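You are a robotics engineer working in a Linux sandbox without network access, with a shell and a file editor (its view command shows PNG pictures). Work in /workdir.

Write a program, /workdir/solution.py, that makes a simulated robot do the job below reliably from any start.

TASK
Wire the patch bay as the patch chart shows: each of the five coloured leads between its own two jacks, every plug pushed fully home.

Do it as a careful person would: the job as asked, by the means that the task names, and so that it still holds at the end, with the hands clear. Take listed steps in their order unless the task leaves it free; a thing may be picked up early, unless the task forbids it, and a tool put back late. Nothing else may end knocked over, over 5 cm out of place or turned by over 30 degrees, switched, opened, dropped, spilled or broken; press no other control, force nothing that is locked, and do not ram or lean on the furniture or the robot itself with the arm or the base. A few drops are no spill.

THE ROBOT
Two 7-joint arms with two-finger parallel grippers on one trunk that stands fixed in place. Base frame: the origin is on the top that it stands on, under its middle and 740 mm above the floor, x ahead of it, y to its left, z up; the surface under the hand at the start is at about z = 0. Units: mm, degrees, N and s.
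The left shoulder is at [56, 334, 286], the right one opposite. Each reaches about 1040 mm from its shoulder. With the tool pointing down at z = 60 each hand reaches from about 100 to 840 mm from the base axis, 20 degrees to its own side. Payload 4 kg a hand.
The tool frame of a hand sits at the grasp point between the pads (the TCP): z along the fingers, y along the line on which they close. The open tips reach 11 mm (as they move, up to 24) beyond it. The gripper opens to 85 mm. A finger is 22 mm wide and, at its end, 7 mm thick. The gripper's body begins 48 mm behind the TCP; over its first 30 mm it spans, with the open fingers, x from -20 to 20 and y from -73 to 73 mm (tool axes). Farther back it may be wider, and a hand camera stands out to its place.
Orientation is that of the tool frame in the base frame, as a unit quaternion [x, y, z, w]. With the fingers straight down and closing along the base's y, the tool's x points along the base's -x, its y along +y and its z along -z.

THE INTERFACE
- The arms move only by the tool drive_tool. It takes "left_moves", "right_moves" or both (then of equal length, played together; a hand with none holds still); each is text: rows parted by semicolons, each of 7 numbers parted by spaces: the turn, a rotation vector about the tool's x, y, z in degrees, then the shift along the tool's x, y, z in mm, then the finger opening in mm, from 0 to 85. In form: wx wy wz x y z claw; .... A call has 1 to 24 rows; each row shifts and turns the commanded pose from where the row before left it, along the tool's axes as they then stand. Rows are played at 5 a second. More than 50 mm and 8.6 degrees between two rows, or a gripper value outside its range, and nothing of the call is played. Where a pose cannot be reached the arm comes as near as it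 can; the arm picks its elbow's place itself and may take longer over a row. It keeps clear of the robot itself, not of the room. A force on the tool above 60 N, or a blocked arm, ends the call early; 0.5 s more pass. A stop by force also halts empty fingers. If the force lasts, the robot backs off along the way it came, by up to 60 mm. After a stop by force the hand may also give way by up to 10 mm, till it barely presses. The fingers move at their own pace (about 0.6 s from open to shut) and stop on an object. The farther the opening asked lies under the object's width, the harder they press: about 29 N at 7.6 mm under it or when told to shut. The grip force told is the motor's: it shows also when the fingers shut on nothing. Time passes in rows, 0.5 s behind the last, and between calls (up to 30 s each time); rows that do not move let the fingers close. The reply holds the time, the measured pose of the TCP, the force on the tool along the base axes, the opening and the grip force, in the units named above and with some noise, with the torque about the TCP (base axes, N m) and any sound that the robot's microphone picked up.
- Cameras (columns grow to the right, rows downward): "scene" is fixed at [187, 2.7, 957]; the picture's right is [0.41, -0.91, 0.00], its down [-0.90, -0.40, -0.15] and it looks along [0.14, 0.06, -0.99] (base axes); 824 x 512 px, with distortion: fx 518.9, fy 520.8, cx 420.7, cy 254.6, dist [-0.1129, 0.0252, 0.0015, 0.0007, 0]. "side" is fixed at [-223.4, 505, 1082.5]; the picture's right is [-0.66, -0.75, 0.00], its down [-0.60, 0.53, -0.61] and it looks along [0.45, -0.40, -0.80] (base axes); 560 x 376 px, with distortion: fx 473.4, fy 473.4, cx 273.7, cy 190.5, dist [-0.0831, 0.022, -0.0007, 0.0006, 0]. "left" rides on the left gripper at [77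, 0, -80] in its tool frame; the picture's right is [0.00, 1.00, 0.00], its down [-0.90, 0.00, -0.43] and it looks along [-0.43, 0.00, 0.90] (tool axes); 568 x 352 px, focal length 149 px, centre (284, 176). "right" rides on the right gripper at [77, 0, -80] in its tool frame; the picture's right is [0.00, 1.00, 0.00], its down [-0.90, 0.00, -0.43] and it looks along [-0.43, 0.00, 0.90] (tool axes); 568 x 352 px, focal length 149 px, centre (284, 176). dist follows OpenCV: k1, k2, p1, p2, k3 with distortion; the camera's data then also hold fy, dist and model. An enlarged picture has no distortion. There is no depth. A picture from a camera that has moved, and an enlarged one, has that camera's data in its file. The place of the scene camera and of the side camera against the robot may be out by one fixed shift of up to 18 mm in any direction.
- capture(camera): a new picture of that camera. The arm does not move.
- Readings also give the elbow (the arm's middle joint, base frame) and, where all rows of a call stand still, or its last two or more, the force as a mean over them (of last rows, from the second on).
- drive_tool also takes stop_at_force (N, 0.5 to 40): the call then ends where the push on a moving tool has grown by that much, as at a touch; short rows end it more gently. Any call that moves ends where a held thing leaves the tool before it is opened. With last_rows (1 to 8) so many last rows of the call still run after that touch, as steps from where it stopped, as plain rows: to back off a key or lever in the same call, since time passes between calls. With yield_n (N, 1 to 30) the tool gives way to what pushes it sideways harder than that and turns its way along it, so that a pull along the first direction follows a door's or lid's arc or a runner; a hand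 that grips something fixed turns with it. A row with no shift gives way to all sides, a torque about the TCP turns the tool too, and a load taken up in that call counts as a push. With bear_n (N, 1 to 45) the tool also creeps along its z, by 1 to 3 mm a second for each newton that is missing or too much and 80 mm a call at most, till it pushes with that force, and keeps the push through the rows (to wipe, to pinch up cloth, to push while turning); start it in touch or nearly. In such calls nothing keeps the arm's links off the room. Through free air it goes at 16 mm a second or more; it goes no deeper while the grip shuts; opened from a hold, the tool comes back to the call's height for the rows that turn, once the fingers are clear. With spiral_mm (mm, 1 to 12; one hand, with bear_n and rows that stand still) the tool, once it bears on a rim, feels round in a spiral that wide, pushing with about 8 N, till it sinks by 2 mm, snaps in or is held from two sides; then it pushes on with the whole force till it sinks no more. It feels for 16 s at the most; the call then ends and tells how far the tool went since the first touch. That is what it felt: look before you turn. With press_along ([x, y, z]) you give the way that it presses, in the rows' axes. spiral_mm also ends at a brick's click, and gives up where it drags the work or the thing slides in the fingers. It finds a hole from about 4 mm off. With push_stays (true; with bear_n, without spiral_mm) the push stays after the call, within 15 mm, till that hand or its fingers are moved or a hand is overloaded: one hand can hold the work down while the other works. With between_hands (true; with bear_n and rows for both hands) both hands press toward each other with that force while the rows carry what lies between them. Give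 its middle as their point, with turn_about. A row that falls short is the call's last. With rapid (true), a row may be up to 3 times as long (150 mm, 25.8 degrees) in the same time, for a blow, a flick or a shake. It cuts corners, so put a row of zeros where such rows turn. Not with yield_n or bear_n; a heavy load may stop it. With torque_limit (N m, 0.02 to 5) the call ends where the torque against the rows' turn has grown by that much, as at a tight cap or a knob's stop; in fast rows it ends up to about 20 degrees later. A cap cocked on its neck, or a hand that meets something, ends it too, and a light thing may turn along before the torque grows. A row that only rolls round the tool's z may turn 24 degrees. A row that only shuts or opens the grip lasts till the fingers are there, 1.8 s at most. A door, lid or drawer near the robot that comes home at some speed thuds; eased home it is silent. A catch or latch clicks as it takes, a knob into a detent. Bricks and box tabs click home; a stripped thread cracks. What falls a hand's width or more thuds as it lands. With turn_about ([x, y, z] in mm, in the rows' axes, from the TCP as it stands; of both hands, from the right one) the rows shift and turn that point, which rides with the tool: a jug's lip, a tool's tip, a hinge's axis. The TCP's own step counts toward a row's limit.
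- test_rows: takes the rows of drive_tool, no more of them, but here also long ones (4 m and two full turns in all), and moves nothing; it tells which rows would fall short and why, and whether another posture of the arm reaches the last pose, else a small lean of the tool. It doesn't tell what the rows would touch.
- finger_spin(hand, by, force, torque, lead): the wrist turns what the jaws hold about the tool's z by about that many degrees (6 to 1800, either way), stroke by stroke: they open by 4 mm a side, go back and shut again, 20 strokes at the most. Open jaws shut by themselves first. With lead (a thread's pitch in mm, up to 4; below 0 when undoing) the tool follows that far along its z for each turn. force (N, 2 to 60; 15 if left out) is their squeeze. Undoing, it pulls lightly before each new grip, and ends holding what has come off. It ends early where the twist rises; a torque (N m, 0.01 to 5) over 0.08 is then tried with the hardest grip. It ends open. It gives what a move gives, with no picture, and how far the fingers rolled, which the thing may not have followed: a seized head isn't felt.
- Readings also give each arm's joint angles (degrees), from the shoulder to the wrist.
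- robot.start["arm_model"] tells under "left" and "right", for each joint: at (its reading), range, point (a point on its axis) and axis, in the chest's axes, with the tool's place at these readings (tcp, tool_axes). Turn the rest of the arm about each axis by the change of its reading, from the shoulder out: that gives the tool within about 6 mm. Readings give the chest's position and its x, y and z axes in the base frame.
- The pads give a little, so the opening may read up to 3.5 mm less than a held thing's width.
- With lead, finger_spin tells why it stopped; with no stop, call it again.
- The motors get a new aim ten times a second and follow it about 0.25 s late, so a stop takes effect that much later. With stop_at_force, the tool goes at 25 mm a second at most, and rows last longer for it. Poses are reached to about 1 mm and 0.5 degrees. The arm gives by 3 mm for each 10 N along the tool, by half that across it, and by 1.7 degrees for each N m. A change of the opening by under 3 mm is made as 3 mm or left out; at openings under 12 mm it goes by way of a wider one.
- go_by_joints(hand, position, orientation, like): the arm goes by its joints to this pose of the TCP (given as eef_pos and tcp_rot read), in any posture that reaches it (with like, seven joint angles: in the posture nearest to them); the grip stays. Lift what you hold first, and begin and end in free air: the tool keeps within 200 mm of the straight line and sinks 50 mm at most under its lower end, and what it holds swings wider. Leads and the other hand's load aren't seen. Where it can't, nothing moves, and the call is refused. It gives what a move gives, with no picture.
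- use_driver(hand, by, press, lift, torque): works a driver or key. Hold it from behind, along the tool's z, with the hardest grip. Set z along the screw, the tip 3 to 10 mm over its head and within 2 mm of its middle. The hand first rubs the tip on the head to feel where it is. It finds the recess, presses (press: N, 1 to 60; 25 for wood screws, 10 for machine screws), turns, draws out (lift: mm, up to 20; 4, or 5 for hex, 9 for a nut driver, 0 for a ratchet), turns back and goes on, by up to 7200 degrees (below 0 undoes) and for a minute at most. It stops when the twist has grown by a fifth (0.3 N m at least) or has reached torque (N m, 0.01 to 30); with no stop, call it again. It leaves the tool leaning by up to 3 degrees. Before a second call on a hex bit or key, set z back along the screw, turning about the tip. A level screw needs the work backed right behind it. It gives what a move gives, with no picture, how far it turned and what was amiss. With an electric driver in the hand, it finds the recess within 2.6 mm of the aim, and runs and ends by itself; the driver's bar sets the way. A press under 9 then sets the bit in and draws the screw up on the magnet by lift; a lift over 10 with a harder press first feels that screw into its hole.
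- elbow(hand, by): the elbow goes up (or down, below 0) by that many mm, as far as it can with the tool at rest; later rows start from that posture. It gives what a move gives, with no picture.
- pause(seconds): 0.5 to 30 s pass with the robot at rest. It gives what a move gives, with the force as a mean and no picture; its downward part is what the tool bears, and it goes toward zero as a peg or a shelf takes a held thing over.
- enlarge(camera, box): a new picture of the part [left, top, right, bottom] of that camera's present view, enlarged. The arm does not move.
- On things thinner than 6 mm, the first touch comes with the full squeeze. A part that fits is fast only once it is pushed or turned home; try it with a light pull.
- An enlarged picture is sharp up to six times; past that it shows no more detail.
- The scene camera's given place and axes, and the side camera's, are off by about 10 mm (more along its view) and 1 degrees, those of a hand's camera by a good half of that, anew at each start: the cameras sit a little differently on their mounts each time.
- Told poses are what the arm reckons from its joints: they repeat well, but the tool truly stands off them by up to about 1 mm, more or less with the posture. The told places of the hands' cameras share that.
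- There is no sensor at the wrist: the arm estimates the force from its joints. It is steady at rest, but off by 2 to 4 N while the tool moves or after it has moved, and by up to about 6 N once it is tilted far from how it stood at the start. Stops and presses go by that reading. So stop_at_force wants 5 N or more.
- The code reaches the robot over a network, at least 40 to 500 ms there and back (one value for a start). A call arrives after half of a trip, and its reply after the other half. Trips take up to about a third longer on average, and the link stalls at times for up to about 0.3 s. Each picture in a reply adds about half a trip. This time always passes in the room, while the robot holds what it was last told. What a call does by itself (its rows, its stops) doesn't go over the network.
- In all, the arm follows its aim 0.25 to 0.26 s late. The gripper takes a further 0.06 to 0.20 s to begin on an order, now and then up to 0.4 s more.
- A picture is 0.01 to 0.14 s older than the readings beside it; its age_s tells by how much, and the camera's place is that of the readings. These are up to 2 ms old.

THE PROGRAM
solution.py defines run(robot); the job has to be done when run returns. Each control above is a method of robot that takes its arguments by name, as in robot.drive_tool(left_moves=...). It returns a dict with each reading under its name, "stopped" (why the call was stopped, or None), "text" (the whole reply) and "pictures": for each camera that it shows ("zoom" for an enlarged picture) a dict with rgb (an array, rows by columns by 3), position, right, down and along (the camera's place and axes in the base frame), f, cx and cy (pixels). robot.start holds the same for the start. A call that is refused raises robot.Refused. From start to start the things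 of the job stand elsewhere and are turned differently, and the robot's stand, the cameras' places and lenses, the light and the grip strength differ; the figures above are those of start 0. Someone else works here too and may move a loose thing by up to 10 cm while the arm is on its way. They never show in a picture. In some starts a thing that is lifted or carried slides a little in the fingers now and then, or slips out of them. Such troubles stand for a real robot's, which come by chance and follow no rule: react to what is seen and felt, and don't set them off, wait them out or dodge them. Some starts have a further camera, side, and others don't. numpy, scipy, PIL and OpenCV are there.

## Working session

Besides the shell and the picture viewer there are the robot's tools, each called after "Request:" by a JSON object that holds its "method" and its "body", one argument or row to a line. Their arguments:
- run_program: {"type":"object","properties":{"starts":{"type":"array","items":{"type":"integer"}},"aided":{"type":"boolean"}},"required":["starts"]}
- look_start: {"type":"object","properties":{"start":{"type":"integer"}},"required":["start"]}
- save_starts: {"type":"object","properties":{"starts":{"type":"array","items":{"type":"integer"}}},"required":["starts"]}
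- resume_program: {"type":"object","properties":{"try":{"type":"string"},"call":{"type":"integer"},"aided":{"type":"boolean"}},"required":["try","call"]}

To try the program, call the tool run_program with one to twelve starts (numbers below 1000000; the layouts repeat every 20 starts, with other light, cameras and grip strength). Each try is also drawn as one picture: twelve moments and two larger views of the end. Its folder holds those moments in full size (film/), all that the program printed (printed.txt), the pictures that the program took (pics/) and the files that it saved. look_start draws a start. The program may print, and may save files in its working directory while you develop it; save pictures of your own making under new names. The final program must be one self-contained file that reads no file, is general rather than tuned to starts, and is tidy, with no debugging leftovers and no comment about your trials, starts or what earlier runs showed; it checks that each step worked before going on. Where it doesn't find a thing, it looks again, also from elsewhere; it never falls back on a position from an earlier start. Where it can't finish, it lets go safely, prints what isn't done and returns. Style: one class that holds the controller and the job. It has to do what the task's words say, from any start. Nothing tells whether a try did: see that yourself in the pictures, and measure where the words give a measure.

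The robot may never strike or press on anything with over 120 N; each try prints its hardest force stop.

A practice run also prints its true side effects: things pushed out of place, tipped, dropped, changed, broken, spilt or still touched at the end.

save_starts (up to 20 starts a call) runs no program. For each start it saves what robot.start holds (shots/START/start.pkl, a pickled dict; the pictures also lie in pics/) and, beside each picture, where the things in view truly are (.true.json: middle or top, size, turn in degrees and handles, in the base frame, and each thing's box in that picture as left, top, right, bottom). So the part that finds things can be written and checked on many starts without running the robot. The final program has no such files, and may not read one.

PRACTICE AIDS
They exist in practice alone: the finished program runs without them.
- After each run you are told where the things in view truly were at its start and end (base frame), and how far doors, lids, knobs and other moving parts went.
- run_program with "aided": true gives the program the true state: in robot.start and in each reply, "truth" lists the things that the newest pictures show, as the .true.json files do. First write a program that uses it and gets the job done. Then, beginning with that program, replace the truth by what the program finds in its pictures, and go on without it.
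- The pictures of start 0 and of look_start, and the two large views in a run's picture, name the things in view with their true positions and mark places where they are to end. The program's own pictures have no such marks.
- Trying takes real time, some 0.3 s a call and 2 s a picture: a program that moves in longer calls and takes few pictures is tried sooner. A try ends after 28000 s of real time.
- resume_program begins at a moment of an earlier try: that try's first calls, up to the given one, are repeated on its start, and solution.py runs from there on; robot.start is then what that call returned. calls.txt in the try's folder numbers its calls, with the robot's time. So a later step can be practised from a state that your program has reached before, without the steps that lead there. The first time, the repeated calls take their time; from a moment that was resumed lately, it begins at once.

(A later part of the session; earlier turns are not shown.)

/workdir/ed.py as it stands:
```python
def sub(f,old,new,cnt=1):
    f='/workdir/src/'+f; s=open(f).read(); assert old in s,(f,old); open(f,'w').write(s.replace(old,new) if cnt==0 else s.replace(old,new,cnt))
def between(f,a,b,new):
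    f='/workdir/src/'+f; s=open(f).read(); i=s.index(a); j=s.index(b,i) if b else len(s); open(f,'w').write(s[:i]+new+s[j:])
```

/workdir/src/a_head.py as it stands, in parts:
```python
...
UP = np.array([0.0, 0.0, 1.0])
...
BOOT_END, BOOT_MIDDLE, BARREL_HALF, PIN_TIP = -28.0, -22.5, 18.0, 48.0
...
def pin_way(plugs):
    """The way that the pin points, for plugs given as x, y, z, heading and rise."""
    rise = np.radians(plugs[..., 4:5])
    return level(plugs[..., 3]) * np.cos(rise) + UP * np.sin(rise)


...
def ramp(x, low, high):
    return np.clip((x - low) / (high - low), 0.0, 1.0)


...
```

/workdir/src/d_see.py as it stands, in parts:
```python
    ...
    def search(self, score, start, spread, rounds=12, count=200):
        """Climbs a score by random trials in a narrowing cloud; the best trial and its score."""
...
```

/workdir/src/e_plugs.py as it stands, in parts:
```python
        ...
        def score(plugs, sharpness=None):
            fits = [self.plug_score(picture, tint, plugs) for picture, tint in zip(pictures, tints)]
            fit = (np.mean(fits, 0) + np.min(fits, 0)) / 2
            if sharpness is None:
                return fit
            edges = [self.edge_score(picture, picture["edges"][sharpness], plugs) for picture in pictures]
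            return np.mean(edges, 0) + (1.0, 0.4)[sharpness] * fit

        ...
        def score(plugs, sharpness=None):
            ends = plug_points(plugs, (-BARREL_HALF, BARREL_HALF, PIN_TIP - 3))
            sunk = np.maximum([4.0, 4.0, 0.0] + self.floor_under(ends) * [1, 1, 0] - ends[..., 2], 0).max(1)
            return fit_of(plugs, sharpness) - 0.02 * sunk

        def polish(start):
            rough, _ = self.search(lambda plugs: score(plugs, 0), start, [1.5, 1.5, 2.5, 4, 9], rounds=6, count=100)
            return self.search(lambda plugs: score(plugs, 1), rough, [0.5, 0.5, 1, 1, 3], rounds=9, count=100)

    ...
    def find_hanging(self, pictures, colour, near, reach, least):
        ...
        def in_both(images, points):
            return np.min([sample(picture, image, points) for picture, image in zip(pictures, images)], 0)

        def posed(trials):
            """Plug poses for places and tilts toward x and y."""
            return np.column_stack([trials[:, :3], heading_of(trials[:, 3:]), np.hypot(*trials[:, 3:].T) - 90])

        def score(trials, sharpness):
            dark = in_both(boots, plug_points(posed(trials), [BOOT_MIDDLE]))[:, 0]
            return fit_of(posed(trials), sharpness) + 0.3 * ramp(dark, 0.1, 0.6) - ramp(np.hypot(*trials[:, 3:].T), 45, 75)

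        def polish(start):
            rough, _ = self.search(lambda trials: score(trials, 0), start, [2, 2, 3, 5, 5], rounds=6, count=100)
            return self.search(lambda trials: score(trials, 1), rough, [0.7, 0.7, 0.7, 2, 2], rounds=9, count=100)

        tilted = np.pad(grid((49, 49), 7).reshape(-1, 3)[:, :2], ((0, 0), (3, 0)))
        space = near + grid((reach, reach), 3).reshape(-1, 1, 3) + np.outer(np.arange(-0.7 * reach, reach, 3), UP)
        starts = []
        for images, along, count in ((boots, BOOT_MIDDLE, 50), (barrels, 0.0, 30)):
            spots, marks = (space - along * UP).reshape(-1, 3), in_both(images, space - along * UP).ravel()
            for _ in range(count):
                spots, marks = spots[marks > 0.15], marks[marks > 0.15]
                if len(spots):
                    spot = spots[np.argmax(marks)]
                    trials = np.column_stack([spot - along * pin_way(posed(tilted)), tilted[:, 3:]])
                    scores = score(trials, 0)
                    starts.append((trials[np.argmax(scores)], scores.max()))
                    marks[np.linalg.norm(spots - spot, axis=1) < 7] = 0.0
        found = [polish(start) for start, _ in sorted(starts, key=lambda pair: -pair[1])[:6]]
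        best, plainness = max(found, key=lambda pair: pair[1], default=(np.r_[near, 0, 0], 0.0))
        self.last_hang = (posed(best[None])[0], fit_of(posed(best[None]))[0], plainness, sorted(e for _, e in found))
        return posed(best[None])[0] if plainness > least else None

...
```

```bash
cd /workdir; cat t_hang.py; echo -----; cat t_h4.py; echo ----; cat dev.py; cat lg.sh; cat src/d_see.py
```

```text
from dev import *
def cases(names):
    for name in names:
        P=[p for p in runlog(name)['pics'] if isinstance(p['tag'],tuple) and p['tag'][0]=='hang']
        for a,b in zip(P[::2],P[1::2]):
            _,colour,near,reach=b['tag'][:4]
            T=[t for t in b['truth'] or [] if t['name']==colour+' plug']
            T=min(T,key=lambda t:np.linalg.norm(t['centre']-near),default=None)
            yield name,[rgb(a),rgb(b)],colour,near,reach,T
if __name__=='__main__':
    J=job(1)
    for name,pics,colour,near,reach,T in cases(sys.argv[1:]):
        t0=time.time(); r=J.find_hanging(pics,colour,near,reach,1.3); p,fit,edges,every=J.last_hang
        print(name[-7:],pics[1]['call'],colour,reach,'NONE'*(r is None),'tilt %.0f/%s fit %.2f edges %.2f'%(p[4]+90,T and T['tilt'],fit,edges),np.round(every,2).tolist(),'err',T and plug_points(p,(10,))[0]-T['centre'],'%.1fs'%(time.time()-t0))
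-----
from t_hang import *
J=job(1)
for name,pics,colour,near,reach,T in cases(sys.argv[1:]):
    if colour!='white' or reach<50: continue
    c=np.array(T['centre'],float)
    r=J.find_hanging(pics,colour,c,12.0,1.0); p,fit,edges,every=J.last_hang
    boots=[J.spot_map(q,-log_grey(q),near,3.8) for q in pics]
    b=plug_points(p,[BOOT_MIDDLE])
    space=near+grid((reach,reach),3).reshape(-1,1,3)+np.outer(np.arange(-0.7*reach,reach,3),UP)-BOOT_MIDDLE*UP
    marks=np.min([sample(q,im,space) for q,im in zip(pics,boots)],0).ravel(); spots=space.reshape(-1,3)
    rank=None
    for k in range(300):
        s=spots[np.argmax(marks)]
        if np.linalg.norm(s-b[0])<6: rank=(k,marks.max()); break
        marks[np.linalg.norm(spots-s,axis=1)<7]=0
    print(name,pics[1]['call'],'near truth: fit %.2f edges %.2f'%(fit,edges),'err',plug_points(p,(10,))[0]-c,'boot',[float(sample(q,im,b[None])[0,0]) for q,im in zip(pics,boots)],'rank',rank, [round(float(J.edge_score(q,q['edges'][1],p[None])[0]),2) for q in pics],[round(float(J.edge_score(q,q['edges'][0],p[None])[0]),2) for q in pics])
----
import pickle,json,glob,time,sys,types,os
src=''.join(open(f).read() for f in sorted(glob.glob('/workdir/src/[a-y]_*.py')))
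exec(compile(src,'solution','exec'))
from PIL import Image
def load(p):
    d=json.load(open(p+'.json')); d={k:(np.array(v) if isinstance(v,list) else v) for k,v in d.items()}
    d['rgb']=np.array(Image.open(p+'.png').convert('RGB')); return d
def truth(i):
    th={}
    for f in sorted(glob.glob(f'/workdir/shots/{i}/pics/*.true.json')):
        for t in json.load(open(f))['things']: th[(t['name'],tuple(t['centre']))]=t
    return list(th.values())
def job(i):
    s=pickle.load(open(f'/workdir/shots/{i%20}/start.pkl','rb')); return PatchBayJob(types.SimpleNamespace(start=s))
np.set_printoptions(precision=2,suppress=True,linewidth=160)
def runlog(name):
    d=glob.glob(f'/workdir/runs/{name}*')[0] if not os.path.isdir(f'/workdir/runs/{name}') else f'/workdir/runs/{name}'
    L=pickle.load(open(d+'/log.pkl','rb')); fs=sorted(glob.glob(d+'/pics/*_zoom.png'),key=lambda f:int(os.path.basename(f).split('_')[0]))
    for p in L['pics']: p['file']=fs[p['zoom']-1] if p['zoom']<=len(fs) else None
    return L
def rgb(p):
    if p['rgb'] is None: p['rgb']=np.array(Image.open(p['file']).convert('RGB'))
    return p
def montage(ims,cols,w=480,labels=None,out='/workdir/v/a.png'):
    h=int(w*352/568); T=[]
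    for k,im in enumerate(ims):
        c=cv2.resize(np.ascontiguousarray(im[...,::-1]),(w,h),interpolation=cv2.INTER_AREA if w<568 else cv2.INTER_CUBIC)
        if labels: cv2.putText(c,str(labels[k]),(4,14),0,0.5,(0,255,255),1)
        T.append(c)
    while len(T)%cols: T.append(np.zeros_like(T[0]))
    cv2.imwrite(out,np.vstack([np.hstack(T[i:i+cols]) for i in range(0,len(T),cols)]))
def show(name,calls,cols=4,w=480):
    P=[p for p in runlog(name)['pics'] if p['call'] in calls and p['file']]
    montage([rgb(p)['rgb'] for p in P],cols,w,[p['call'] for p in P])
#!/bin/sh
for r in runs/$1_*; do echo "== $r"; grep -vE "   hang  off|   caught angle|  show [a-z]* first.*[^D]$|   push \[|survey (left|right) \[[^]]*\]  [a-z]|  pick (left|right)" $r/printed.txt | cut -c1-${2:-200}; done
    # ------------------------------------------------------------ pictures

    def corrected(self, picture, mount):
        """The picture with its camera's place and axes set right by a mount's shift and turn."""
        axes = np.column_stack([picture["right"], picture["down"], picture["along"]])
        right, down, along = (axes @ Rotation.from_rotvec(mount[3:], degrees=True).as_matrix()).T
        return dict(picture, position=picture["position"] + axes @ mount[:3], right=right, down=down, along=along)

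    def told_camera(self, hand):
        """The hand's camera as it stands now, from its place on the tool at the start."""
        start = self.robot.start
        first = start["pictures"][hand]
        place, axes = self.tool(hand)
        turn = axes @ Rotation.from_quat(start[hand + "_tcp_rot"]).as_matrix().T
        return dict(first, position=place + turn @ (first["position"] - start[hand + "_eef_pos"]),
                    **{axis: turn @ first[axis] for axis in ("right", "down", "along")})

    def photograph(self, hand, points, radius):
        """An enlarged picture of these points and of what lies within the radius round them."""
        mount = self.mounts.get(hand, np.zeros(6))
        camera = self.corrected(self.told_camera(hand), mount)
        around = np.reshape(points, (-1, 1, 3)) + radius * np.array(
            [camera["right"], -camera["right"], camera["down"], -camera["down"]])
        pixels = project(camera, around.reshape(-1, 3))
        size = np.array(camera["rgb"].shape[1::-1], float)
        low, high = np.clip(pixels.min(0), 0, size), np.clip(pixels.max(0), 0, size)
        half = size / 2 * np.clip(((high - low) / size).max(), 1 / 6, 1)
        middle = np.clip((low + high) / 2, half, size - half)
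        box = [int(x) for x in np.rint(np.r_[middle - half, middle + half])]
        told = self.ask("enlarge", camera=hand, box=box)["pictures"]["zoom"]
        return dict(self.corrected(told, mount), cast=self.casts.get(hand))

    def views_of(self, hand, target, distance, slants=(0.0, 20.0, 35.0), sweep=0.0):
        """Options that hold the hand's camera this far from a target and then sweep it sideways."""
        options = []
        for heading in self.stance(hand)[3] + np.arange(-180.0, 180.0, 22.5):
            for slant in slants:
                stance = stance_with(CAMERA_AT + [0, 0, distance], target, heading, slant)
                route = side_steps(stance, sweep)
                if self.route_clearance(hand, route) > 10:
                    options.append({"route": route, "cost": slant / 30 + self.loop_cost(stance[None])[0]})
        return options

    def fresh_view(self, hand, options, seen_from):
        """Goes to the view that differs most from the last few, and adds it to them; False if there is none."""
        for option in options if seen_from else ():
            apart = Rotation.from_matrix(axes_of(option["route"][0])) * Rotation.concatenate(seen_from[-4:]).inv()
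            option["cost"] = -np.minimum(np.degrees(apart.magnitude()), 100).min() / 15
        plan = self.choose(hand, options)
        if plan:
            self.begin(plan)
            seen_from.append(Rotation.from_matrix(self.tool(hand)[1]))
        return bool(plan)

    def search(self, score, start, spread, rounds=12, count=200):
        """Climbs a score by random trials in a narrowing cloud; the best trial and its score."""
        best, cloud = np.array(start, float), np.diag(np.square(spread, dtype=float))
        for _ in range(rounds):
            trials = self.random.multivariate_normal(best, cloud, count)
            trials[0] = best
            scores = score(trials)
            order = np.argsort(-scores)
            steps = trials[order[:count // 8]] - best
            best, cloud = trials[order[0]], 0.25 * cloud + 0.6 * steps.T @ steps / len(steps)
        return best, scores[order[0]]

    # ------------------------------------------------------------ the bay

    @staticmethod
    def ring_map(grey, step):
        """How much each pixel of a top view looks like the middle of a jack, from -1 to 1."""
        reach = int(11 / step)
        radius = np.hypot(*np.mgrid[-reach:reach + 1, -reach:reach + 1]) * step
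        ring = (ramp(radius, 2.7, 4.3) * ramp(radius, 8.8, 7.2)).astype(np.float32)
        seen = cv2.erode((grey > 0).astype(np.float32), np.ones(radius.shape))
        return np.pad(cv2.matchTemplate(grey, ring, cv2.TM_CCOEFF_NORMED), reach) * seen

    def find_bay(self, picture, middle, half):
        """The bay's x, y and heading from its grid of jacks, the share of them that show, and the grid's scale."""
        step = 1.5
        points = grid(np.add(half, 114), step) + np.r_[middle, BAY_TOP]
        rings = ramp(self.ring_map(sample(picture, log_grey(picture), points), step), 0.35, 0.75)
        rings = cv2.GaussianBlur(cv2.dilate(rings, np.ones((3, 3))), (0, 0), 0.7)
        edge, (rows, cols) = int(114 / step), rings.shape
        best = (None, -1.0, 1.0)
        for heading in np.arange(-200.0, -20.0, 1.5):
            for scale in (0.92, 0.96, 1.0, 1.04, 1.08):
                offsets = np.rint(scale * JACKS @ turned(heading).T / step).astype(int)
                total = sum(rings[edge + j:rows - edge + j, edge + i:cols - edge + i] for i, j, _ in offsets)
                _, share, _, (col, row) = cv2.minMaxLoc(total / len(JACKS))
                if share > best[1]:
                    best = (np.r_[points[row + edge, col + edge, :2], heading], share, scale)
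        return best

    def ring_sightings(self, picture, bay, scale):
        """The jacks that show plainly in a picture, and their pixels."""
        step, axes = 0.33, turned(bay[2])
        marks, pixels = [], []
        for jack in JACKS:
            middle = np.r_[bay[:2], BAY_TOP] + scale * axes @ jack
            grey = sample(picture, log_grey(picture), middle + scale * grid((19, 19), step) @ axes.T)
            quality, offset = self.peak(self.ring_map(grey, step))
            if quality > 0.7 and grey.min() > 0:
                marks.append(jack)
                pixels.append(project(picture, middle + scale * axes @ np.r_[offset * step, 0]))
        return np.reshape(marks, (-1, 3)), np.reshape(pixels, (-1, 2))

    @staticmethod
    def peak(match):
        """The height of a map's peak and its place from the map's middle, to a part of a pixel."""
        _, height, _, (col, row) = cv2.minMaxLoc(match)
        if not (0 < row < match.shape[0] - 1 and 0 < col < match.shape[1] - 1):
            return 0.0, np.zeros(2)
        lines = np.array([match[row, col - 1:col + 2], match[row - 1:row + 2, col]])
        fine = (lines[:, 2] - lines[:, 0]) / np.maximum(4 * lines[:, 1] - 2 * lines[:, 0] - 2 * lines[:, 2], 1e-9)
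        return height, [col, row] + fine - (np.array(match.shape[::-1]) - 1) / 2

    @staticmethod
    def top_points(pose, marks):
        """Marks of the bay's top in the base frame, for a pose of x, y, heading, rise and two tilts."""
        tilt = Rotation.from_rotvec([pose[4], pose[5], 0], degrees=True).as_matrix()
        return np.r_[pose[:2], BAY_TOP + pose[3]] + marks @ (turned(pose[2]) @ tilt).T

    def calibrate(self, hand):
        """Looks at the jacks from several sides and works out how the hand's camera sits on its mount."""
        sightings, seen_from = [], []
        for count in range(12):
            distance, slants = (230.0, (-40.0, -30.0)) if count % 2 else (290.0, (0.0, 20.0, 35.0))
            if not self.fresh_view(hand, self.views_of(hand, self.on_bay(np.zeros(3)), distance, slants), seen_from):
                continue
            for radius in (60.0, 170.0):
                picture = self.photograph(hand, self.on_bay(JACKS), radius)
                bay, share, scale = self.find_bay(picture, self.bay[:2], (130, 130))
                if share > 0.6:
                    self.bay = bay
                    marks, pixels = self.ring_sightings(picture, bay, scale)
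                    sightings += [(picture, marks, pixels)] * (len(marks) >= 6)
                    break
            if len(sightings) >= 6 and self.fit_mount(hand, sightings[-6:]):
                return True
        return False

    def fit_mount(self, hand, sightings):
        """Fits the camera's mount and the bay's pose to sightings of the jacks; False if they disagree."""
        def misses(x):
            return [(project(self.corrected(picture, x[:6]), self.top_points(x[6:], marks)) - pixels).ravel()
                    for picture, marks, pixels in sightings]

        def misfit(x):
            return np.r_[np.concatenate(misses(x)), x[:3] / 20, x[3:6] / 3, x[9] / 1.5, x[10:] / 0.5]

        x = least_squares(misfit, np.r_[np.zeros(6), self.bay, np.zeros(3)], loss="soft_l1").x
        sightings = [(picture, *self.ring_sightings(self.corrected(picture, x[:6]), x[6:9], 1.0))
                     for picture, _, _ in sightings]
        x = least_squares(misfit, x, loss="soft_l1", f_scale=0.5).x
        self.last_quality = [np.abs(miss).mean() if len(miss) else 9 for miss in misses(x)]
        if any(len(miss) < 8 or np.abs(miss).mean() > 0.8 for miss in misses(x)):
            return False
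        self.mounts[hand], self.bay = x[:6], x[6:9]
        pictures = [self.corrected(picture, x[:6]) for picture, _, _ in sightings]
        self.learn_top(hand, pictures, self.top_points(x[6:], grid(BAY_HALF - [14, 3], MAP_STEP)))
        return True

    def learn_top(self, hand, pictures, points):
        """Notes the camera's cast on the bay's grey top and, the first time, the print on that top."""
        colours = np.vstack([sample(picture, picture["rgb"], points[::8, ::8]).reshape(-1, 3) for picture in pictures])
        self.casts[hand] = np.median(log_hue(colours[colours.max(1) > 0])[:2], 1)
        if self.print_map is None:
            details = [fine_detail(sample(picture, log_grey(picture), points), 4 / MAP_STEP) for picture in pictures]
            self.print_map = np.mean(details, 0).astype(np.float32)

    def match_top(self, picture, bay, reach, shrink, window=np.s_[:, :]):
        """How well the print on the bay's top fits a picture near a pose, and the shift that fits best."""
        step = MAP_STEP * shrink
        known = cv2.GaussianBlur(self.print_map, (0, 0), shrink / 2)[window][::shrink, ::shrink]
        corner = grid(BAY_HALF - [14, 3], MAP_STEP)[window][0, 0]
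        border = int(reach / step)
        rows, cols = np.mgrid[-border:known.shape[0] + border, -border:known.shape[1] + border] * step
        points = self.top_points(np.r_[bay, 0, 0, 0], corner + np.stack([cols, rows, 0 * rows], -1))
        grey = cv2.GaussianBlur(log_grey(picture), (0, 0), shrink / 3)
        seen = fine_detail(sample(picture, grey, points), 4 / step)
        energy = cv2.matchTemplate(seen * seen, np.ones_like(known), cv2.TM_CCORR)
        own = np.sum(known * known)
        quality, offset = self.peak(cv2.matchTemplate(seen, known, cv2.TM_CCORR) / np.sqrt(own * np.maximum(energy, own)))
        return quality, (turned(bay[2]) @ np.r_[offset * step, 0])

    def track_bay(self, picture, reach=12, turns=np.arange(-2.0, 2.1, 1.0), least=0.25):
        """Brings the bay's pose up to date from a picture; False if it doesn't show there."""
        poses = self.bay + np.outer(turns, UP)
        qualities, shifts = zip(*(self.match_top(picture, pose, reach, 3) for pose in poses))
        best = int(np.argmax(qualities))
        self.last_quality = qualities[best]
        if qualities[best] < least or best in (0, len(poses) - 1):
            return False
        low, high, next_high = qualities[best - 1:best + 2]
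        turn = (turns[1] - turns[0]) * (next_high - low) / (4 * high - 2 * low - 2 * next_high)
        self.bay = poses[best] + shifts[best] + turn * UP
        return True

    def look_for_bay(self, hand):
        """Checks on the bay from where the hand is, far round its last pose if need be; whether it shows."""
        camera = self.told_camera(hand)
        sights = unit(self.on_bay(JACKS) - camera["position"])
        if np.mean((sights[:, 2] < -0.5) & (sights @ camera["along"] > 0.6)) < 0.5:
            return False
        picture = self.photograph(hand, self.on_bay(JACKS), 130.0)
        return self.track_bay(picture) or self.track_bay(picture, 140, np.arange(-90.0, 90.1, 1.5), 0.28)

    def jack_places(self, picture):
        """Where the jacks are, in height too, from how the pieces of the bay's print lie in a picture."""
        spots, size = grid(BAY_HALF - [14, 3], MAP_STEP), int(32 / MAP_STEP)
        marks, pixels = [], []
        for row in range(0, len(spots) - size + 1, size // 2):
            for col in range(0, spots.shape[1] - size + 1, size // 2):
                window = np.s_[row:row + size, col:col + size]
                ink = np.square(self.print_map[window])
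                quality, shift = self.match_top(picture, self.bay, 4, 1, window) if ink.mean() > 0.08 else (0.0, None)
                if quality > 0.6:
                    marks.append(np.average(spots[window].reshape(-1, 3), 0, ink.ravel()))
                    pixels.append(project(picture, self.on_bay(marks[-1]) + shift))
        marks, pixels = np.reshape(marks, (-1, 3)), np.reshape(pixels, (-1, 2))

        def misfit(pose):
            return np.r_[(project(picture, self.top_points(pose, marks)) - pixels).ravel(),
                         (pose[:3] - self.bay) / [4, 4, 2], pose[3] / 1.5, pose[4:] / 0.3]

        pose = least_squares(misfit, np.r_[self.bay, 0, 0, 0], loss="soft_l1", f_scale=0.5).x
        self.last_quality = (len(marks), pose[3], np.median(np.abs(misfit(pose))))
        return self.top_points(pose, JACKS)

    # ------------------------------------------------------------ the chart

    @staticmethod
    def on_chart(charts, spots):
        """Spots of the chart's face, counted from the middle of its diagram, for a batch of chart poses."""
        up_face = spots[:, 1] + CHART_PANEL_AT
        local = np.column_stack([spots[:, 0], up_face * np.sin(CHART_LEAN), up_face * np.cos(CHART_LEAN)])
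        return (charts * [1, 1, 0])[:, None] + local @ turned(charts[:, 2]).transpose(0, 2, 1)

    def find_chart(self, pictures):
        """The chart's x, y and heading, from its dark diagram on the pale card, and how plainly it shows."""
        along = np.linspace(-0.9, 0.9, 8)
        rim = np.vstack([[(t, s) for t in along for s in (-1, 1)], [(s, t) for t in along[1:-1] for s in (-1, 1)]])
        normals = np.where(np.abs(rim) == 1, rim, 0)
        dark = [rim * CHART_PANEL_HALF - normals * inset for inset in (3, 8)]
        pale = [rim * CHART_PANEL_HALF + normals * [wide, high] for wide, high in ((4, 3), (30, 5), (65, 4))]
        greys = [cv2.GaussianBlur(log_grey(picture), (0, 0), 1.0) for picture in pictures]

        def score(charts):
            total = 0.0
            for picture, grey in zip(pictures, greys):
                inside = sample(picture, grey, self.on_chart(charts, np.vstack(dark))).reshape(len(charts), 2, -1)
                outside = sample(picture, grey, self.on_chart(charts, np.vstack(pale))).reshape(len(charts), 3, -1)
                contrast = ramp(outside[:, :, None] - inside[:, None], 0.1, 0.8) * (inside[:, None] > 0)
                total = total + contrast.mean((1, 2, 3))
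            return total / len(pictures)

        aside, behind, turn = np.meshgrid(np.arange(-260, 261, 20), np.arange(90, 350, 6), np.arange(-21, 22, 6))
        places = self.on_bay(np.stack([aside, behind, 0 * turn], -1).reshape(-1, 3))
        charts = np.column_stack([places[:, :2], self.bay[2] + turn.ravel()])
        starts = charts[np.argsort(-score(charts))[:4]]
        return max((self.search(score, start, [8, 8, 3]) for start in starts), key=lambda found: found[1])

    def read_chart(self, picture):
        """Each colour's two jacks, from the dots of the diagram; None if they don't read plainly."""
        spots = (CHART_DOTS[:, None] + grid((3, 3), 1.5)[..., :2].reshape(-1, 2)).reshape(-1, 2)
        colours = sample(picture, picture["rgb"], self.on_chart(self.chart[None], spots)).reshape(len(JACKS), -1, 3)
        red, blue, light = log_hue(np.median(colours, 1), picture["cast"])
        names = list(HUES)
        hues = np.array([HUES[name] for name in names for _ in range(2)])
        cost = np.hypot(red[:, None] - hues[:, 0], blue[:, None] - hues[:, 1])
        whites = [name == "white" for name in names for _ in range(2)]
        cost[:, whites] += (light.max() - light)[:, None]
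        dots, slots = linear_sum_assignment(cost)
        if cost[dots, slots].max() > 0.55:
            return None
        return {name: sorted(dots[slots // 2 == k].tolist()) for k, name in enumerate(names)}
```

```bash
cd /workdir; export OMP_NUM_THREADS=1 OPENBLAS_NUM_THREADS=1; ls runs | tail -30; time python t_hang.py 035_start42; cat /tmp/p1.txt /tmp/p2.txt | grep -cE "FAILED|PARKFAIL|FLIP"
```

```text
026_start10
026_start13
026_start16
026_start8
027_start10
027_start8
028_start10
028_start16
029_start10
029_start16
030_start10
030_start13
030_start16
030_start8
031_start10
031_start8
032_start10
032_start8
033_start10
033_start13
033_start16
033_start8
034_start17
034_start28
034_start30
034_start8
035_start40
035_start42
035_start45
035_start46
start42 80 white 90.0 NONE tilt 45/31 fit 0.32 edges 1.12 [1.02, 1.03, 1.03, 1.08, 1.1, 1.12] err [-16.11  -3.77   3.54] 3.4s
start42 91 white 90.0 NONE tilt 48/31 fit 0.08 edges 1.24 [0.97, 1.03, 1.14, 1.2, 1.24, 1.24] err [ 27.31  13.32 -69.51] 3.5s
start42 101 white 90.0  tilt 31/31 fit 0.13 edges 1.71 [1.3, 1.47, 1.54, 1.71, 1.71, 1.71] err [-0.97  0.27  1.19] 3.3s
start42 105 white 30.0  tilt 31/31 fit 0.42 edges 2.14 [1.05, 2.14, 2.14, 2.14, 2.14, 2.14] err [-0.54 -1.13  0.27] 3.4s
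start42 150 red 90.0  tilt 3/3 fit 1.10 edges 2.13 [2.13, 2.13, 2.13, 2.13, 2.13, 2.13] err [ 0.06  0.74 -0.34] 3.3s
start42 154 red 30.0  tilt 3/3 fit 1.14 edges 2.23 [2.23, 2.23, 2.23, 2.23, 2.23, 2.23] err [ 0.41  1.51 -0.58] 3.2s
start42 203 green 90.0  tilt 6/4 fit 0.79 edges 1.67 [1.42, 1.67, 1.67, 1.67, 1.67, 1.67] err [ -5.64 -17.17  12.63] 2.8s
start42 207 green 30.0  tilt 3/3 fit 1.07 edges 2.05 [1.32, 2.05, 2.05, 2.05, 2.05, 2.05] err [ 1.28  1.23 -0.33] 3.4s
start42 211 green 30.0  tilt 3/3 fit 1.12 edges 2.03 [1.4, 2.03, 2.03, 2.03, 2.03, 2.03] err [ 1.25  1.46 -0.18] 2.8s
start42 259 blue 90.0  tilt 3/3 fit 0.73 edges 2.09 [1.57, 1.59, 1.79, 2.09, 2.09, 2.09] err [ 0.02 -1.42  0.43] 2.3s
start42 263 blue 30.0  tilt 3/3 fit 0.82 edges 2.09 [1.99, 2.09, 2.09, 2.09, 2.09, 2.09] err [ 0.59 -2.02  0.43] 2.5s
start42 282 blue 90.0  tilt 25/26 fit 0.61 edges 1.74 [1.36, 1.74, 1.74, 1.74, 1.74, 1.74] err [ 0.57  0.41 -0.04] 2.8s
start42 294 blue 90.0  tilt 26/26 fit 0.60 edges 1.87 [1.83, 1.86, 1.86, 1.87, 1.87, 1.87] err [ 1.74  3.22 -0.73] 3.5s
start42 298 blue 30.0  tilt 25/26 fit 0.79 edges 2.00 [2.0, 2.0, 2.0, 2.0, 2.0, 2.0] err [ 0.8   0.36 -0.41] 3.8s
start42 347 yellow 90.0  tilt 3/3 fit 0.99 edges 2.06 [1.52, 1.52, 1.52, 2.06, 2.06, 2.06] err [-0.85 -1.38  0.95] 3.6s
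start42 351 yellow 30.0  tilt 3/3 fit 1.07 edges 2.12 [1.16, 2.12, 2.12, 2.12, 2.12, 2.12] err [-0.68 -1.37  0.89] 3.7s
0
real	0m52.933s
user	0m51.603s
sys	0m0.408s
```

```bash
cd /workdir; export OMP_NUM_THREADS=1 OPENBLAS_NUM_THREADS=1; cat > /tmp/e1.py <<'EOF'
from ed import *
sub('e_plugs.py','''        starts = []
        for images, along, count in ((boots, BOOT_MIDDLE, 50), (barrels, 0.0, 30)):
            spots, marks = (space - along * UP).reshape(-1, 3), in_both(images, space - along * UP).ravel()
            for _ in range(count):
                spots, marks = spots[marks > 0.15], marks[marks > 0.15]
                if len(spots):
                    spot = spots[np.argmax(marks)]
                    trials = np.column_stack([spot - along * pin_way(posed(tilted)), tilted[:, 3:]])
                    scores = score(trials, 0)
                    starts.append((trials[np.argmax(scores)], scores.max()))
                    marks[np.linalg.norm(spots - spot, axis=1) < 7] = 0.0
        found = [polish(start) for start, _ in sorted(starts, key=lambda pair: -pair[1])[:6]]
''','''        starts = []
        for images, along, count in ((boots, BOOT_MIDDLE, 50), (barrels, 0.0, 30)):
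            spots, marks = (space - along * UP).reshape(-1, 3), in_both(images, space - along * UP).ravel()
            for _ in range(count):
                spots, marks = spots[marks > 0.15], marks[marks > 0.15]
                if len(spots):
                    spot = spots[np.argmax(marks)]
                    trials = np.column_stack([spot - along * pin_way(posed(tilted)), tilted[:, 3:]])
                    starts += [self.search(lambda trials: score(trials, 1), trials[np.argmax(score(trials, sharpness))],
                                           [1.5, 1.5, 1.5, 4, 4], rounds=2, count=40) for sharpness in (0, 1)]
                    marks[np.linalg.norm(spots - spot, axis=1) < 7] = 0.0
        found = [polish(start) for start, _ in sorted(starts, key=lambda pair: -pair[1])[:8]]
''')
sub('e_plugs.py','''            return fit_of(posed(trials), sharpness) + 0.3 * ramp(dark, 0.1, 0.6) - ramp(np.hypot(*trials[:, 3:].T), 45, 75)
''','''            return (fit_of(posed(trials), sharpness) + np.interp(dark, (0.1, 0.6, 1.4), (0.0, 0.3, 0.5))
                    - ramp(np.hypot(*trials[:, 3:].T), 45, 75))
''')
sub('e_plugs.py','''            return self.search(lambda trials: score(trials, 1), rough, [0.7, 0.7, 0.7, 2, 2], rounds=9, count=100)
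''','''            return max((self.search(lambda trials: score(trials, 1), each, [0.7, 0.7, 0.7, 2, 2], rounds=9, count=100)
                        for each in (start, rough)), key=lambda pair: pair[1])
''')
EOF
PYTHONPATH=. python /tmp/e1.py; time python t_hang.py 035_start42; cat /tmp/p1.txt /tmp/p2.txt | cut -c1-200
```

```text
start42 80 white 90.0  tilt 31/31 fit -0.00 edges 1.71 [1.28, 1.3, 1.31, 1.32, 1.34, 1.35, 1.37, 1.71] err [ 0.01 -0.73  0.27] 8.9s
start42 91 white 90.0  tilt 31/31 fit 0.06 edges 1.74 [1.3, 1.34, 1.35, 1.74, 1.74, 1.74, 1.74, 1.74] err [-0.01 -1.23  0.39] 9.4s
start42 101 white 90.0  tilt 31/31 fit 0.13 edges 1.90 [1.54, 1.54, 1.54, 1.89, 1.89, 1.9, 1.9, 1.9] err [-1.04  0.69  1.28] 9.2s
start42 105 white 30.0  tilt 31/31 fit 0.42 edges 2.32 [2.31, 2.32, 2.32, 2.32, 2.32, 2.32, 2.32, 2.32] err [-0.54 -1.03  0.26] 7.5s
start42 150 red 90.0  tilt 3/3 fit 1.10 edges 2.13 [2.13, 2.13, 2.13, 2.13, 2.13, 2.13, 2.13, 2.13] err [ 0.19  0.86 -0.48] 8.1s
start42 154 red 30.0  tilt 3/3 fit 1.14 edges 2.24 [2.24, 2.24, 2.24, 2.24, 2.24, 2.24, 2.24, 2.24] err [ 0.48  1.6  -0.66] 6.8s
start42 203 green 90.0  tilt 6/4 fit 0.80 edges 1.75 [1.55, 1.55, 1.75, 1.75, 1.75, 1.75, 1.75, 1.75] err [ -5.59 -16.79  12.36] 8.6s
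start42 207 green 30.0  tilt 3/3 fit 1.07 edges 2.05 [2.05, 2.05, 2.05, 2.05, 2.05, 2.05, 2.05, 2.05] err [ 1.3   1.3  -0.35] 8.8s
start42 211 green 30.0  tilt 3/3 fit 1.12 edges 2.03 [2.03, 2.03, 2.03, 2.03, 2.03, 2.03, 2.03, 2.03] err [ 1.29  1.54 -0.22] 8.8s
start42 259 blue 90.0  tilt 3/3 fit 0.73 edges 2.20 [1.64, 1.91, 2.2, 2.2, 2.2, 2.2, 2.2, 2.2] err [ 0.06 -1.43  0.4 ] 8.6s
start42 263 blue 30.0  tilt 3/3 fit 0.82 edges 2.20 [1.73, 1.73, 2.2, 2.2, 2.2, 2.2, 2.2, 2.2] err [ 0.53 -1.95  0.44] 9.1s
start42 282 blue 90.0  tilt 25/26 fit 0.60 edges 1.74 [1.46, 1.46, 1.74, 1.74, 1.74, 1.74, 1.74, 1.74] err [ 0.59  0.35 -0.07] 8.7s
start42 294 blue 90.0  tilt 26/26 fit 0.60 edges 1.88 [1.48, 1.86, 1.87, 1.87, 1.88, 1.88, 1.88, 1.88] err [ 1.72  3.17 -0.75] 8.4s
start42 298 blue 30.0  tilt 25/26 fit 0.79 edges 2.13 [2.13, 2.13, 2.13, 2.13, 2.13, 2.13, 2.13, 2.13] err [ 0.83  0.43 -0.41] 9.2s
start42 347 yellow 90.0  tilt 3/3 fit 0.99 edges 2.26 [2.26, 2.26, 2.26, 2.26, 2.26, 2.26, 2.26, 2.26] err [-0.85 -1.23  1.01] 9.0s
start42 351 yellow 30.0  tilt 3/3 fit 1.07 edges 2.32 [2.32, 2.32, 2.32, 2.32, 2.32, 2.32, 2.32, 2.32] err [-0.71 -1.22  0.94] 10.0s
start 7
  green  l c1.2 a45 r0 h3 lift420 | show first l j8 c1.8 -135/15 z245 s-45 sw | catch c4.2 35>35 a45  | in8 -135  | in3 15 SETB2 23s
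  white  l c1.7 a55 r0 h-78 lift480 | show first l j1 c0.7 -120/42 z245 s-45 | catch c3.2 22>22 a45  | in1 -120  | in11 45  16s
  red    l c0.1 a45 r0 h-100 lift480 | show first l j0 c3.9 -135/42 z245 s-45 | catch c5.8 22>2 a35  | in0 -135  | in10 75  9s
  blue   r c0.5 a45 r0 h-64 lift480 | show first r j2 c2.9 35/-122 z245 s-45 sw | catch c0.3 -122>-122 a45  | in2 75  | in7 -120  7s
  yellow l c1.5 a55 r0 h-100 lift480 | show first l j6 c1.7 -120/42 z245 s-45 sw NOWAY | show first l j6 c0.4 -135/42 z165 s-45 | catch c2.7 22>2 a45  | in6 -135 RESWING | in5 30 SETB1 11s
start 1
  green  l c1.2 a45 r0 h-9 lift420 | show first l j8 c1.3 -150/60 z165 s-45 sw | catch c4.1 20>40 a45  | in8 -150  | in3 60  9s
  white  l c1.8 a55 r4 h-121 lift480 | show first l j1 c0.4 -150/33 z165 s-45 | catch c3.6 13>13 a45  | in1 -150  | in11 30  8s
  red    l c1.1 a45 r0 h-132 lift480 | show first l j0 c4.4 -150/33 z165 s-45 | catch c4.2 33>33 a35  | in0 -150  | in10 75  14s
  blue   r c0.5 a45 r0 h-78 lift480 | show first r j2 c3.2 35/-105 z245 s-45 sw | catch c0.5 -105>-105 a45  | in2 75  | in7 -120  13s
  yellow l c1.4 a45 r0 h-85 lift480 | show first l j6 c1.6 -135/60 z245 s-45 sw | catch c3.4 20>20 a45  | in6 -135  | in5 60  14s
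start 5
  green  l c1.7 a55 r0 h-1 lift480 | show first l j8 c2.4 -105/34 z205 s-10 sw | catch c1.5 34>14 a45  | in8 -105  | in3 30  16s
  white  l c5.1 a90 r0 h-68 lift480 | show first l j1 c5.7 -135/34 z165 s-45 | catch c2.5 14>14 a45 | show first r j11 c0.6 60/-103 z205 s-45 | catch c0.7 -103>-103 a45  | in11 60  | in1 -120  14s
  red    l c0.5 a55 r0 h-90 lift480 FAILED ValueError('too many  57s
  blue   r c1.4 a55 r0 h-100 lift480 | show first r j2 c6.1 35/-103 z165 s-45 sw | catch c0.6 -103>-103 a45  | in2 75  | in7 -105 SETB9 15s
  yellow l c1.3 a45 r0 h-97 lift480 | show first l j6 c1.0 -120/62 z245 s-45 sw | catch c3.3 22>22 a45  | in6 -120  | in5 60  15s
start 11
  green  l c2.8 a66 r0 h-11 lift480 | show first l j8 c2.1 -120/66 z165 s-10 sw | catch c3.9 26>26 a45  | in8 -120  | in3 60  21s
start 2
  white  l c2.6 a66 r0 h-84 lift480 | show first l j1 c0.7 -105/36 z245 s-45 | catch c3.9 16>36 a35  | in1 -105  | in11 45 SETB1 11s
  red    l c0.1 a45 r0 h-107 lift480 | show first l j0 c1.3 -120/36 z245 s-45 | catch c3.5 16>16 a45  | in0 -120  | in10 90  17s
  green  l c1.8 a55 r0 h-25 lift480 | show first l j8 c2.8 -120/64 z205 s-10 sw | catch c3.4 24>24 a45  | in8 -120  | in3 60  14s
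  blue   r c2.0 a66 r0 h-96 lift480 | show first r j2 c9.0 35/-101 z245 s-45 sw | catch c0.6 -101>-101 a45 | show first l j7 c1.0 -120/64 z245 s-45 | catch c4.3 24>24 a45  | in7 -120  | in2 90  10s
  yellow r c1.2 a45 r0 h-101 lift480 | show first r j5 c1.4 60/-128 z165 s-45 sw | catch c0.3 -128>-128 a45  | in5 60  | in6 -135  7s
start 8
  white  l c1.6 a66 r0 h-77 lift480 | show first l j1 c0.7 -105/42 z205 s-45 | catch c3.9 22>22 a45  | in1 -105 RESWING | in11 75 SETB1 12s
  red    l c0.1 a45 r0 h-97 lift480 | show first l j0 c1.1 -135/42 z245 s-45 | catch c3.5 22>42 a35  | in0 -135  | in10 90  10s
  green  l c0.8 a45 r0 h4 lift480 | show first l j8 c1.6 -120/42 z245 s-45 sw | catch c5.2 22>42 a35  | in8 -120  | in3 45  10s
  blue   r c1.0 a55 r0 h-96 lift480 | show first r j2 c8.8 50/-96 z245 s-45 sw | catch c0.5 -96>-96 a45 | show first l j7 c1.7 -120/42 z245 s-45 NOWAY | show first r j2 c3.2 -96/90 z251 s-45 | catch c
  yellow l c3.5 a55 r-4 h-63 lift480 | show first l j6 c1.6 -120/42 z245 s-45 sw | catch c2.3 22>22 a35  | in6 -120  | in5 45  13s
start 13
  white  l c1.3 a55 r0 h-85 lift480 | show first l j1 c0.5 -120/34 z165 s-45 | catch c3.9 14>14 a45  | in1 -120  | in11 30  12s
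  red    l c0.1 a45 r0 h-99 lift480 | show first l j0 c1.2 -135/34 z245 s-45 | catch c3.3 14>14 a45  | in0 -135  | in10 90  10s
  green  l c1.0 a45 r0 h-10 lift420 | show first l j8 c2.2 -135/6 z245 s-45 sw | catch c6.1 26>26 a45  | in8 -135  | in3 45 SETB2 37s
  blue   r c1.6 a55 r0 h-110 lift480 | show first r j2 c8.7 50/-104 z245 s-45 sw | catch c0.5 -104>-104 a45 | show first l j7 c2.5 -120/-22 z245 s-45 sw FLIP2r:catch/hold_both/seat_first | catch c7.8 
  yellow l c1.9 a55 r0 h-117 lift480 | show first l j6 c1.9 -135/34 z245 s-45 sw | catch c5.0 14>54 a45  | in6 -135  | in5 30  19s
start 15
  white  l c1.3 a55 r4 h-118 lift480 | show first l j1 c0.5 -150/28 z165 s-45 | catch c2.5 28>28 a45  | in1 -150  | in11 30  19s
  red    l c0.7 a45 r0 h-94 lift480 | show first l j0 c1.3 -120/55 z245 s-45 | catch c4.4 15>15 a45  | in0 -120  | in10 90  21s
real	2m20.459s
user	2m17.895s
sys	0m0.509s
```

```bash
cd /workdir; export OMP_NUM_THREADS=1 OPENBLAS_NUM_THREADS=1; grep -E "FAILED|FLIP|NOWAY" /tmp/p1.txt /tmp/p2.txt; cat t_plan.py; (python t_hang.py 035_start40 035_start45 035_start46 025_start28 025_start30 > /tmp/h1.txt 2>&1 &)
```

```text
/tmp/p1.txt:  yellow l c1.5 a55 r0 h-100 lift480 | show first l j6 c1.7 -120/42 z245 s-45 sw NOWAY | show first l j6 c0.4 -135/42 z165 s-45 | catch c2.7 22>2 a45  | in6 -135 RESWING | in5 30 SETB1 11s
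/tmp/p1.txt:  red    l c0.5 a55 r0 h-90 lift480 FAILED ValueError('too many  57s
/tmp/p2.txt:  blue   r c1.0 a55 r0 h-96 lift480 | show first r j2 c8.8 50/-96 z245 s-45 sw | catch c0.5 -96>-96 a45 | show first l j7 c1.7 -120/42 z245 s-45 NOWAY | show first r j2 c3.2 -96/90 z251 s-45 | catch c5.8 50>50 a35  | in2 90  | in7 -105 SETB2 28s
/tmp/p2.txt:  blue   r c1.6 a55 r0 h-110 lift480 | show first r j2 c8.7 50/-104 z245 s-45 sw | catch c0.5 -104>-104 a45 | show first l j7 c2.5 -120/-22 z245 s-45 sw FLIP2r:catch/hold_both/seat_first | catch c7.8 18>18 a45  | in7 -120  | in2 75 SETB2 30s
from dev import *
from t_col import plugs
import inspect
B=pickle.load(open('bays.pkl','rb'))
def setup(i):
    J=job(i); J.bay=B[i]; J.chart,_=J.find_chart(list(J.robot.start['pictures'].values())); J.mounts={h:np.zeros(6) for h in HANDS}
    J.wiring={'green': [3, 8], 'blue': [2, 7], 'red': [0, 10], 'white': [1, 11], 'yellow': [5, 6]}
    for k,c,a in plugs(i): J.loose[k].append(np.r_[c[:2],7,heading_of(a),0]); J.desk.append(c[:2])
    return J
def fake(J):
    """Moves the model arms in place of the robot."""
    J.readings=dict(J.readings,stopped=None); J.log=[]; J.swings=0
    def put(hand,q):
        for n in (1,5):
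            if q[n]<-.3 and J.posture(hand)[n]>=-.3: J.log.append('FLIP%d%s:%s'%(n+1,hand[0],'/'.join(f.function for f in inspect.stack()[2:5])))
        p,a,_,_=J.forward(hand,q[None]); J.readings[hand+'_joint angles']=np.degrees(q); J.readings[hand+'_eef_pos']=p[0]; J.readings[hand+'_tcp_rot']=Rotation.from_matrix(a[0]).as_quat()
    def move(hand,stances,step=45.0,turn=7.5,**g):
        q=J.posture(hand)[None]
        for s in in_rows([J.stance(hand,stances[0][3]),*stances]):
            for _ in range(4): q,e=J.step_toward(hand,q,s[None])
        put(hand,q[0])
        if e[0]>3: J.log.append('MISS%.0f'%e[0])
        return e[0]<3
    def ask(control,**k):
        if control=='go_by_joints': put(k['hand'],np.radians(k['like'])); J.swings+=1
        return J.readings
    def fingers(hand,o): J.openings[hand]=o; J.readings[hand+'_opening']=max(o,14)
    J.move,J.ask,J.set_fingers=move,ask,fingers
    park=J.park
    def park2(h):
        park(h)
        if h not in J.parked: J.log.append('PARKFAIL')
    J.park=park2
if __name__=='__main__':
  for i in map(int,sys.argv[1:]):
    J=setup(i); rng=np.random.default_rng(i); fake(J); print('start',i,flush=True)
    for h in HANDS: J.take_turn(h)
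    rel=lambda s:'%.0f'%wrap(s[3]-J.bay[2])
    if 'ORD' in os.environ: order=[{c[0]:c for c in HUES}[x] for x in os.environ['ORD']]
    else:
        t0=time.time(); order=J.wiring_order(); print('  order',' '.join('%s%.1f'%(c[0],J.last_costs[c,frozenset(order[:k])]**(2/3)) for k,c in enumerate(order)),'%.0fs'%(time.time()-t0))
    for k in order:
        t0=time.time(); line=f'  {k:7s}'
        try:
            pl=J.best_pick(J.loose[k]); h=J.active; o=other_than(h); hold=pl['grasp']['hold']
            line+=f"{h[0]} c{pl['cost']:.1f} a{hold[3]:.0f} r{pl['grasp']['roll']:.0f} h{rel(pl['route'][3])}"
            J.begin(pl); J.move(h,pl['route'][:4]); J.set_fingers(h,0); J.loose[k]=[]; J.lift(h,pl["plug"]); line+=f" lift{J.tool(h)[0][2]:.0f}"
            def catch(o,k,sh,options):
                J.active=o; ca=J.choose(o,options)
                J.log.append(f"| show first {sh['first'][0]} j{sh['ways'][sh['first']]['jack']} c{sh['cost']:.1f} {rel(sh['route'][0])}/{rel(sh['stance'])} z{sh['spot'][2]:.0f} s{sh['route'][0][5]:.0f}"+' sw'*(sh['swing'] is not None))
                if not ca: J.log.append('NOCATCH'); return None
                J.begin(ca); J.move(o,ca['route'][:2]); w=J.playable(o,J.catch_ways(np.r_[sh['spot']+rng.uniform(-1,1,3)*[25,45,12]+[0,0,12],rng.uniform(0,360),-90+rng.choice([4,4,32])],sh['stance']))
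                if not w: J.log.append('NOWAY'); return None
                J.log.append(f"| catch c{ca['cost']:.1f} {rel(ca['route'][3])}>{rel(w['route'][3])} a{w['hold'][3]:.0f}"); J.move(o,w['route']); J.set_fingers(o,0); return w['hold']
            def plug_in(h,k,j,hold,anchor):
                J.anchor=anchor; n=J.swings; r=J.stand_over(h,j,hold) if firm(hold) else None; J.anchor=None; J.log.append('RESWING'*(J.swings>n))
                if not r: J.log.append('| NOIN'); return False
                J.log.append(f"| in{j} {rel(r[2])}"); J.move(h,r); J.seated[j]=k; return True
            J.catch,J.plug_in=catch,plug_in
            hold=J.seat_first(k,hold); (j,)=J.open_jacks(k); assert plug_in(J.active,k,j,hold,J.seated_plug(sum(J.wiring[k])-j)[:3]); J.let_go(J.active); J.log.append('SETB%d'%len(J.setbacks)*bool(J.setbacks)); J.setbacks=[]
        except (TypeError,ValueError,AssertionError) as e:
            line+=' FAILED '+repr(e)[:20]; pickle.dump(dict({a:getattr(J,a) for a in 'readings openings parked active seated setbacks loose'.split()},hold=locals().get('hold')),open(f'/tmp/fail_{i}_{k}.pkl','wb')); J.loose[k]=[]; J.seated.update({j:k for j in J.wiring[k]})
            for h in HANDS: J.let_go(h); J.take_turn(h)
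        print(line,' '.join(J.log),'%.0fs'%(time.time()-t0),flush=True); J.log.clear()
```

```bash
cd /workdir; export OMP_NUM_THREADS=1 OPENBLAS_NUM_THREADS=1; cat t_f.py; echo; cat t_f2.py; echo; cat t_f4.py; echo; cat t_f5.py; grep order runs/035_*/printed.txt runs/025_*/printed.txt
```

```text
from t_plan import *
for arg in sys.argv[1:]:
    i,k=arg.split('_'); J=setup(int(i)); fake(J); S=pickle.load(open(f'/tmp/fail_{arg}.pkl','rb')); hold=S.pop('hold')
    for a,v in S.items(): setattr(J,a,v)
    J.readings=dict(J.readings); fake(J)
    h=J.active; o=other_than(h); print(arg,h,hold,J.seated,J.stance(h),J.stance(o),J.parked, len(J.setbacks))
    rel=lambda s:round(wrap(s[3]-J.bay[2]))
    for who,H in ((h,J.homes(h,k,hold)),(h,J.catch_homes(h,k)),(o,J.catch_homes(o,k))):
        print(' ',who,[(w['jack'],rel(w['stance']),int(w['hold'][3]),round(float(w['cost']),1),round(float(w['beside_twin']),1)) for w in sorted(H,key=lambda w:w['cost'])[:8]])
    t0=time.time(); O=J.showings(h,k,hold); print(len(O),time.time()-t0)
    O=sorted(O,key=lambda o:o['cost'])
    for n in range(0,len(O),40):
        R=J.ways_into(h,O[n:n+40]); 
        print('  ',n,'%.1f'%O[n]['cost'],sum('anew' in x['ways'][h] for x in O[n:n+40]),'clear',sum(J.route_clearance(h,x['route'])>=0 for x in O[n:n+40]),'ways',len(R),'ok',sum(p['swing'] is None or J.swing_is_clear(h,J.risen_posture(h),p['swing']) for p in R))

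from t_plan import *
from collections import Counter
for arg in sys.argv[1:]:
    i,k=arg.split('_'); J=setup(int(i)); fake(J); S=pickle.load(open(f'/tmp/fail_{arg}.pkl','rb')); hold=S.pop('hold')
    for a,v in S.items(): setattr(J,a,v)
    J.readings=dict(J.readings); fake(J)
    h=J.active; o=other_than(h); print(arg,h,hold,J.bay,J.chart)
    rel=lambda s:round(wrap(s[3]-J.bay[2]))
    R=J.reachable
    def reach(hand,choices,stance_in=lambda c:c['stance']):
        r=R(hand,choices,stance_in)
        if choices and 'spot' in choices[0]:
            st=np.array([stance_in(c) for c in choices]); 
            print('   ',hand,len(choices),'->',len(r),'hand clear',(J.hand_clearance(hand,st[:,:3],axes_of(st))>=0).sum(), Counter((c['first'],round(wrap(stance_in(c)[3]))) for c in choices).most_common(8))
            if not r: print(st[::len(st)//6].round())
        return r
    J.reachable=reach
    O=sorted(J.showings(h,k,hold),key=lambda o:o['cost'])
    for x in O[:120:12]:
        rows=in_rows(x['route']); c=J.hand_clearance
        cl=[J.route_clearance(h,[s]) for s in x['route']]
        print(x['first'],np.array(x['route']).round().tolist(),np.round(cl),round(J.route_clearance(h,x['route'])))

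from t_plan import *
arg=sys.argv[1]; j=int(sys.argv[2])
i,k=arg.split('_'); J=setup(int(i)); fake(J); S=pickle.load(open(f'/tmp/fail_{arg}.pkl','rb')); hold=S.pop('hold')
for a,v in S.items(): setattr(J,a,v)
J.readings=dict(J.readings); fake(J)
h=J.active; o=other_than(h); print(h,hold,J.seated,J.stance(h),np.degrees(J.posture(h)),J.stance(o),J.parked,J.bay,J.chart, np.degrees(J.models[h]['range']).T)
J.anchor=J.seated_plug(sum(J.wiring[k])-j)[:3]; here=J.stance(h)
for w in J.insertions(h,j,hold):
    r=J.reachable(h,[w])
    for home in J.windings(w['stance'],here[3]):
        route=[raised(J.over(home),here[2]),J.over(home),home]
        rows=in_rows([J.stance(h,route[0][3]),*route]); q=J.posture(h)[None]; why='ok'
        for n,s in enumerate(rows):
            for _ in range(3): q,e=J.step_toward(h,q,s[None])
            room=J.arm_clearance(h,q)[0]
            if e[0]>1.5 or room<0: why=(n,len(rows),round(e[0]),round(room),np.degrees(q[0]).round()); break
        print(round(wrap(home[3]-J.bay[2])),round(home[3]-here[3]),'%.1f'%w['cost'],r and round(r[0]['strain'],1),'clear %.0f'%J.route_clearance(h,route),why)

from t_plan import *
from collections import Counter
arg=sys.argv[1]
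i,k=arg.split('_'); J=setup(int(i)); fake(J); S=pickle.load(open(f'/tmp/fail_{arg}.pkl','rb')); hold=S.pop('hold')
for a,v in S.items(): setattr(J,a,v)
J.readings=dict(J.readings); fake(J)
h=J.active; print(h,J.stance(h),np.degrees(J.posture(h)).round(), 'arm room',J.arm_clearance(h,J.posture(h)[None]),'hand',J.route_clearance(h,[J.stance(h)]))
O=sorted(J.showings(h,k,hold),key=lambda o:o['cost'])
R=J.ways_into(h,O[:40]); start=J.risen_posture(h)
for p in R[:12]:
    joints=np.linspace(start,p['swing'],25); places,axes,_,_=J.forward(h,joints)
    print(np.degrees(p['swing']).round(), 'z %.0f'%(places[:,2].min()-min(places[0,2],places[-1,2])),'line %.0f'%to_segment(places,places[0],places[-1]+.01).max(),'down %.2f'%axes[:,2,2].max(),'hand %.0f'%J.hand_clearance(h,places,axes).min(),'arm %.0f'%J.arm_clearance(h,joints).min())
runs/035_start40/printed.txt:[54 t159 r463] order g0.1 b1.5 r0.2 w1.8 y0.5
runs/035_start42/printed.txt:[57 t153 r463] order w0.1 r0.6 g0.3 b0.7 y0.1
runs/035_start45/printed.txt:[64 t181 r470] order w0.1 r0.5 g0.3 b1.5 y0.1
runs/035_start46/printed.txt:[44 t131 r404] order g0.1 b1.7 r0.2 w1.9 y0.6
runs/025_start28/printed.txt:[52 t122 r174] order w0.0 r0.5 g0.2 b1.3 y0.0
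runs/025_start30/printed.txt:[43 t109 r157] order g0.1 b2.1 r0.0 w2.4 y1.4
```

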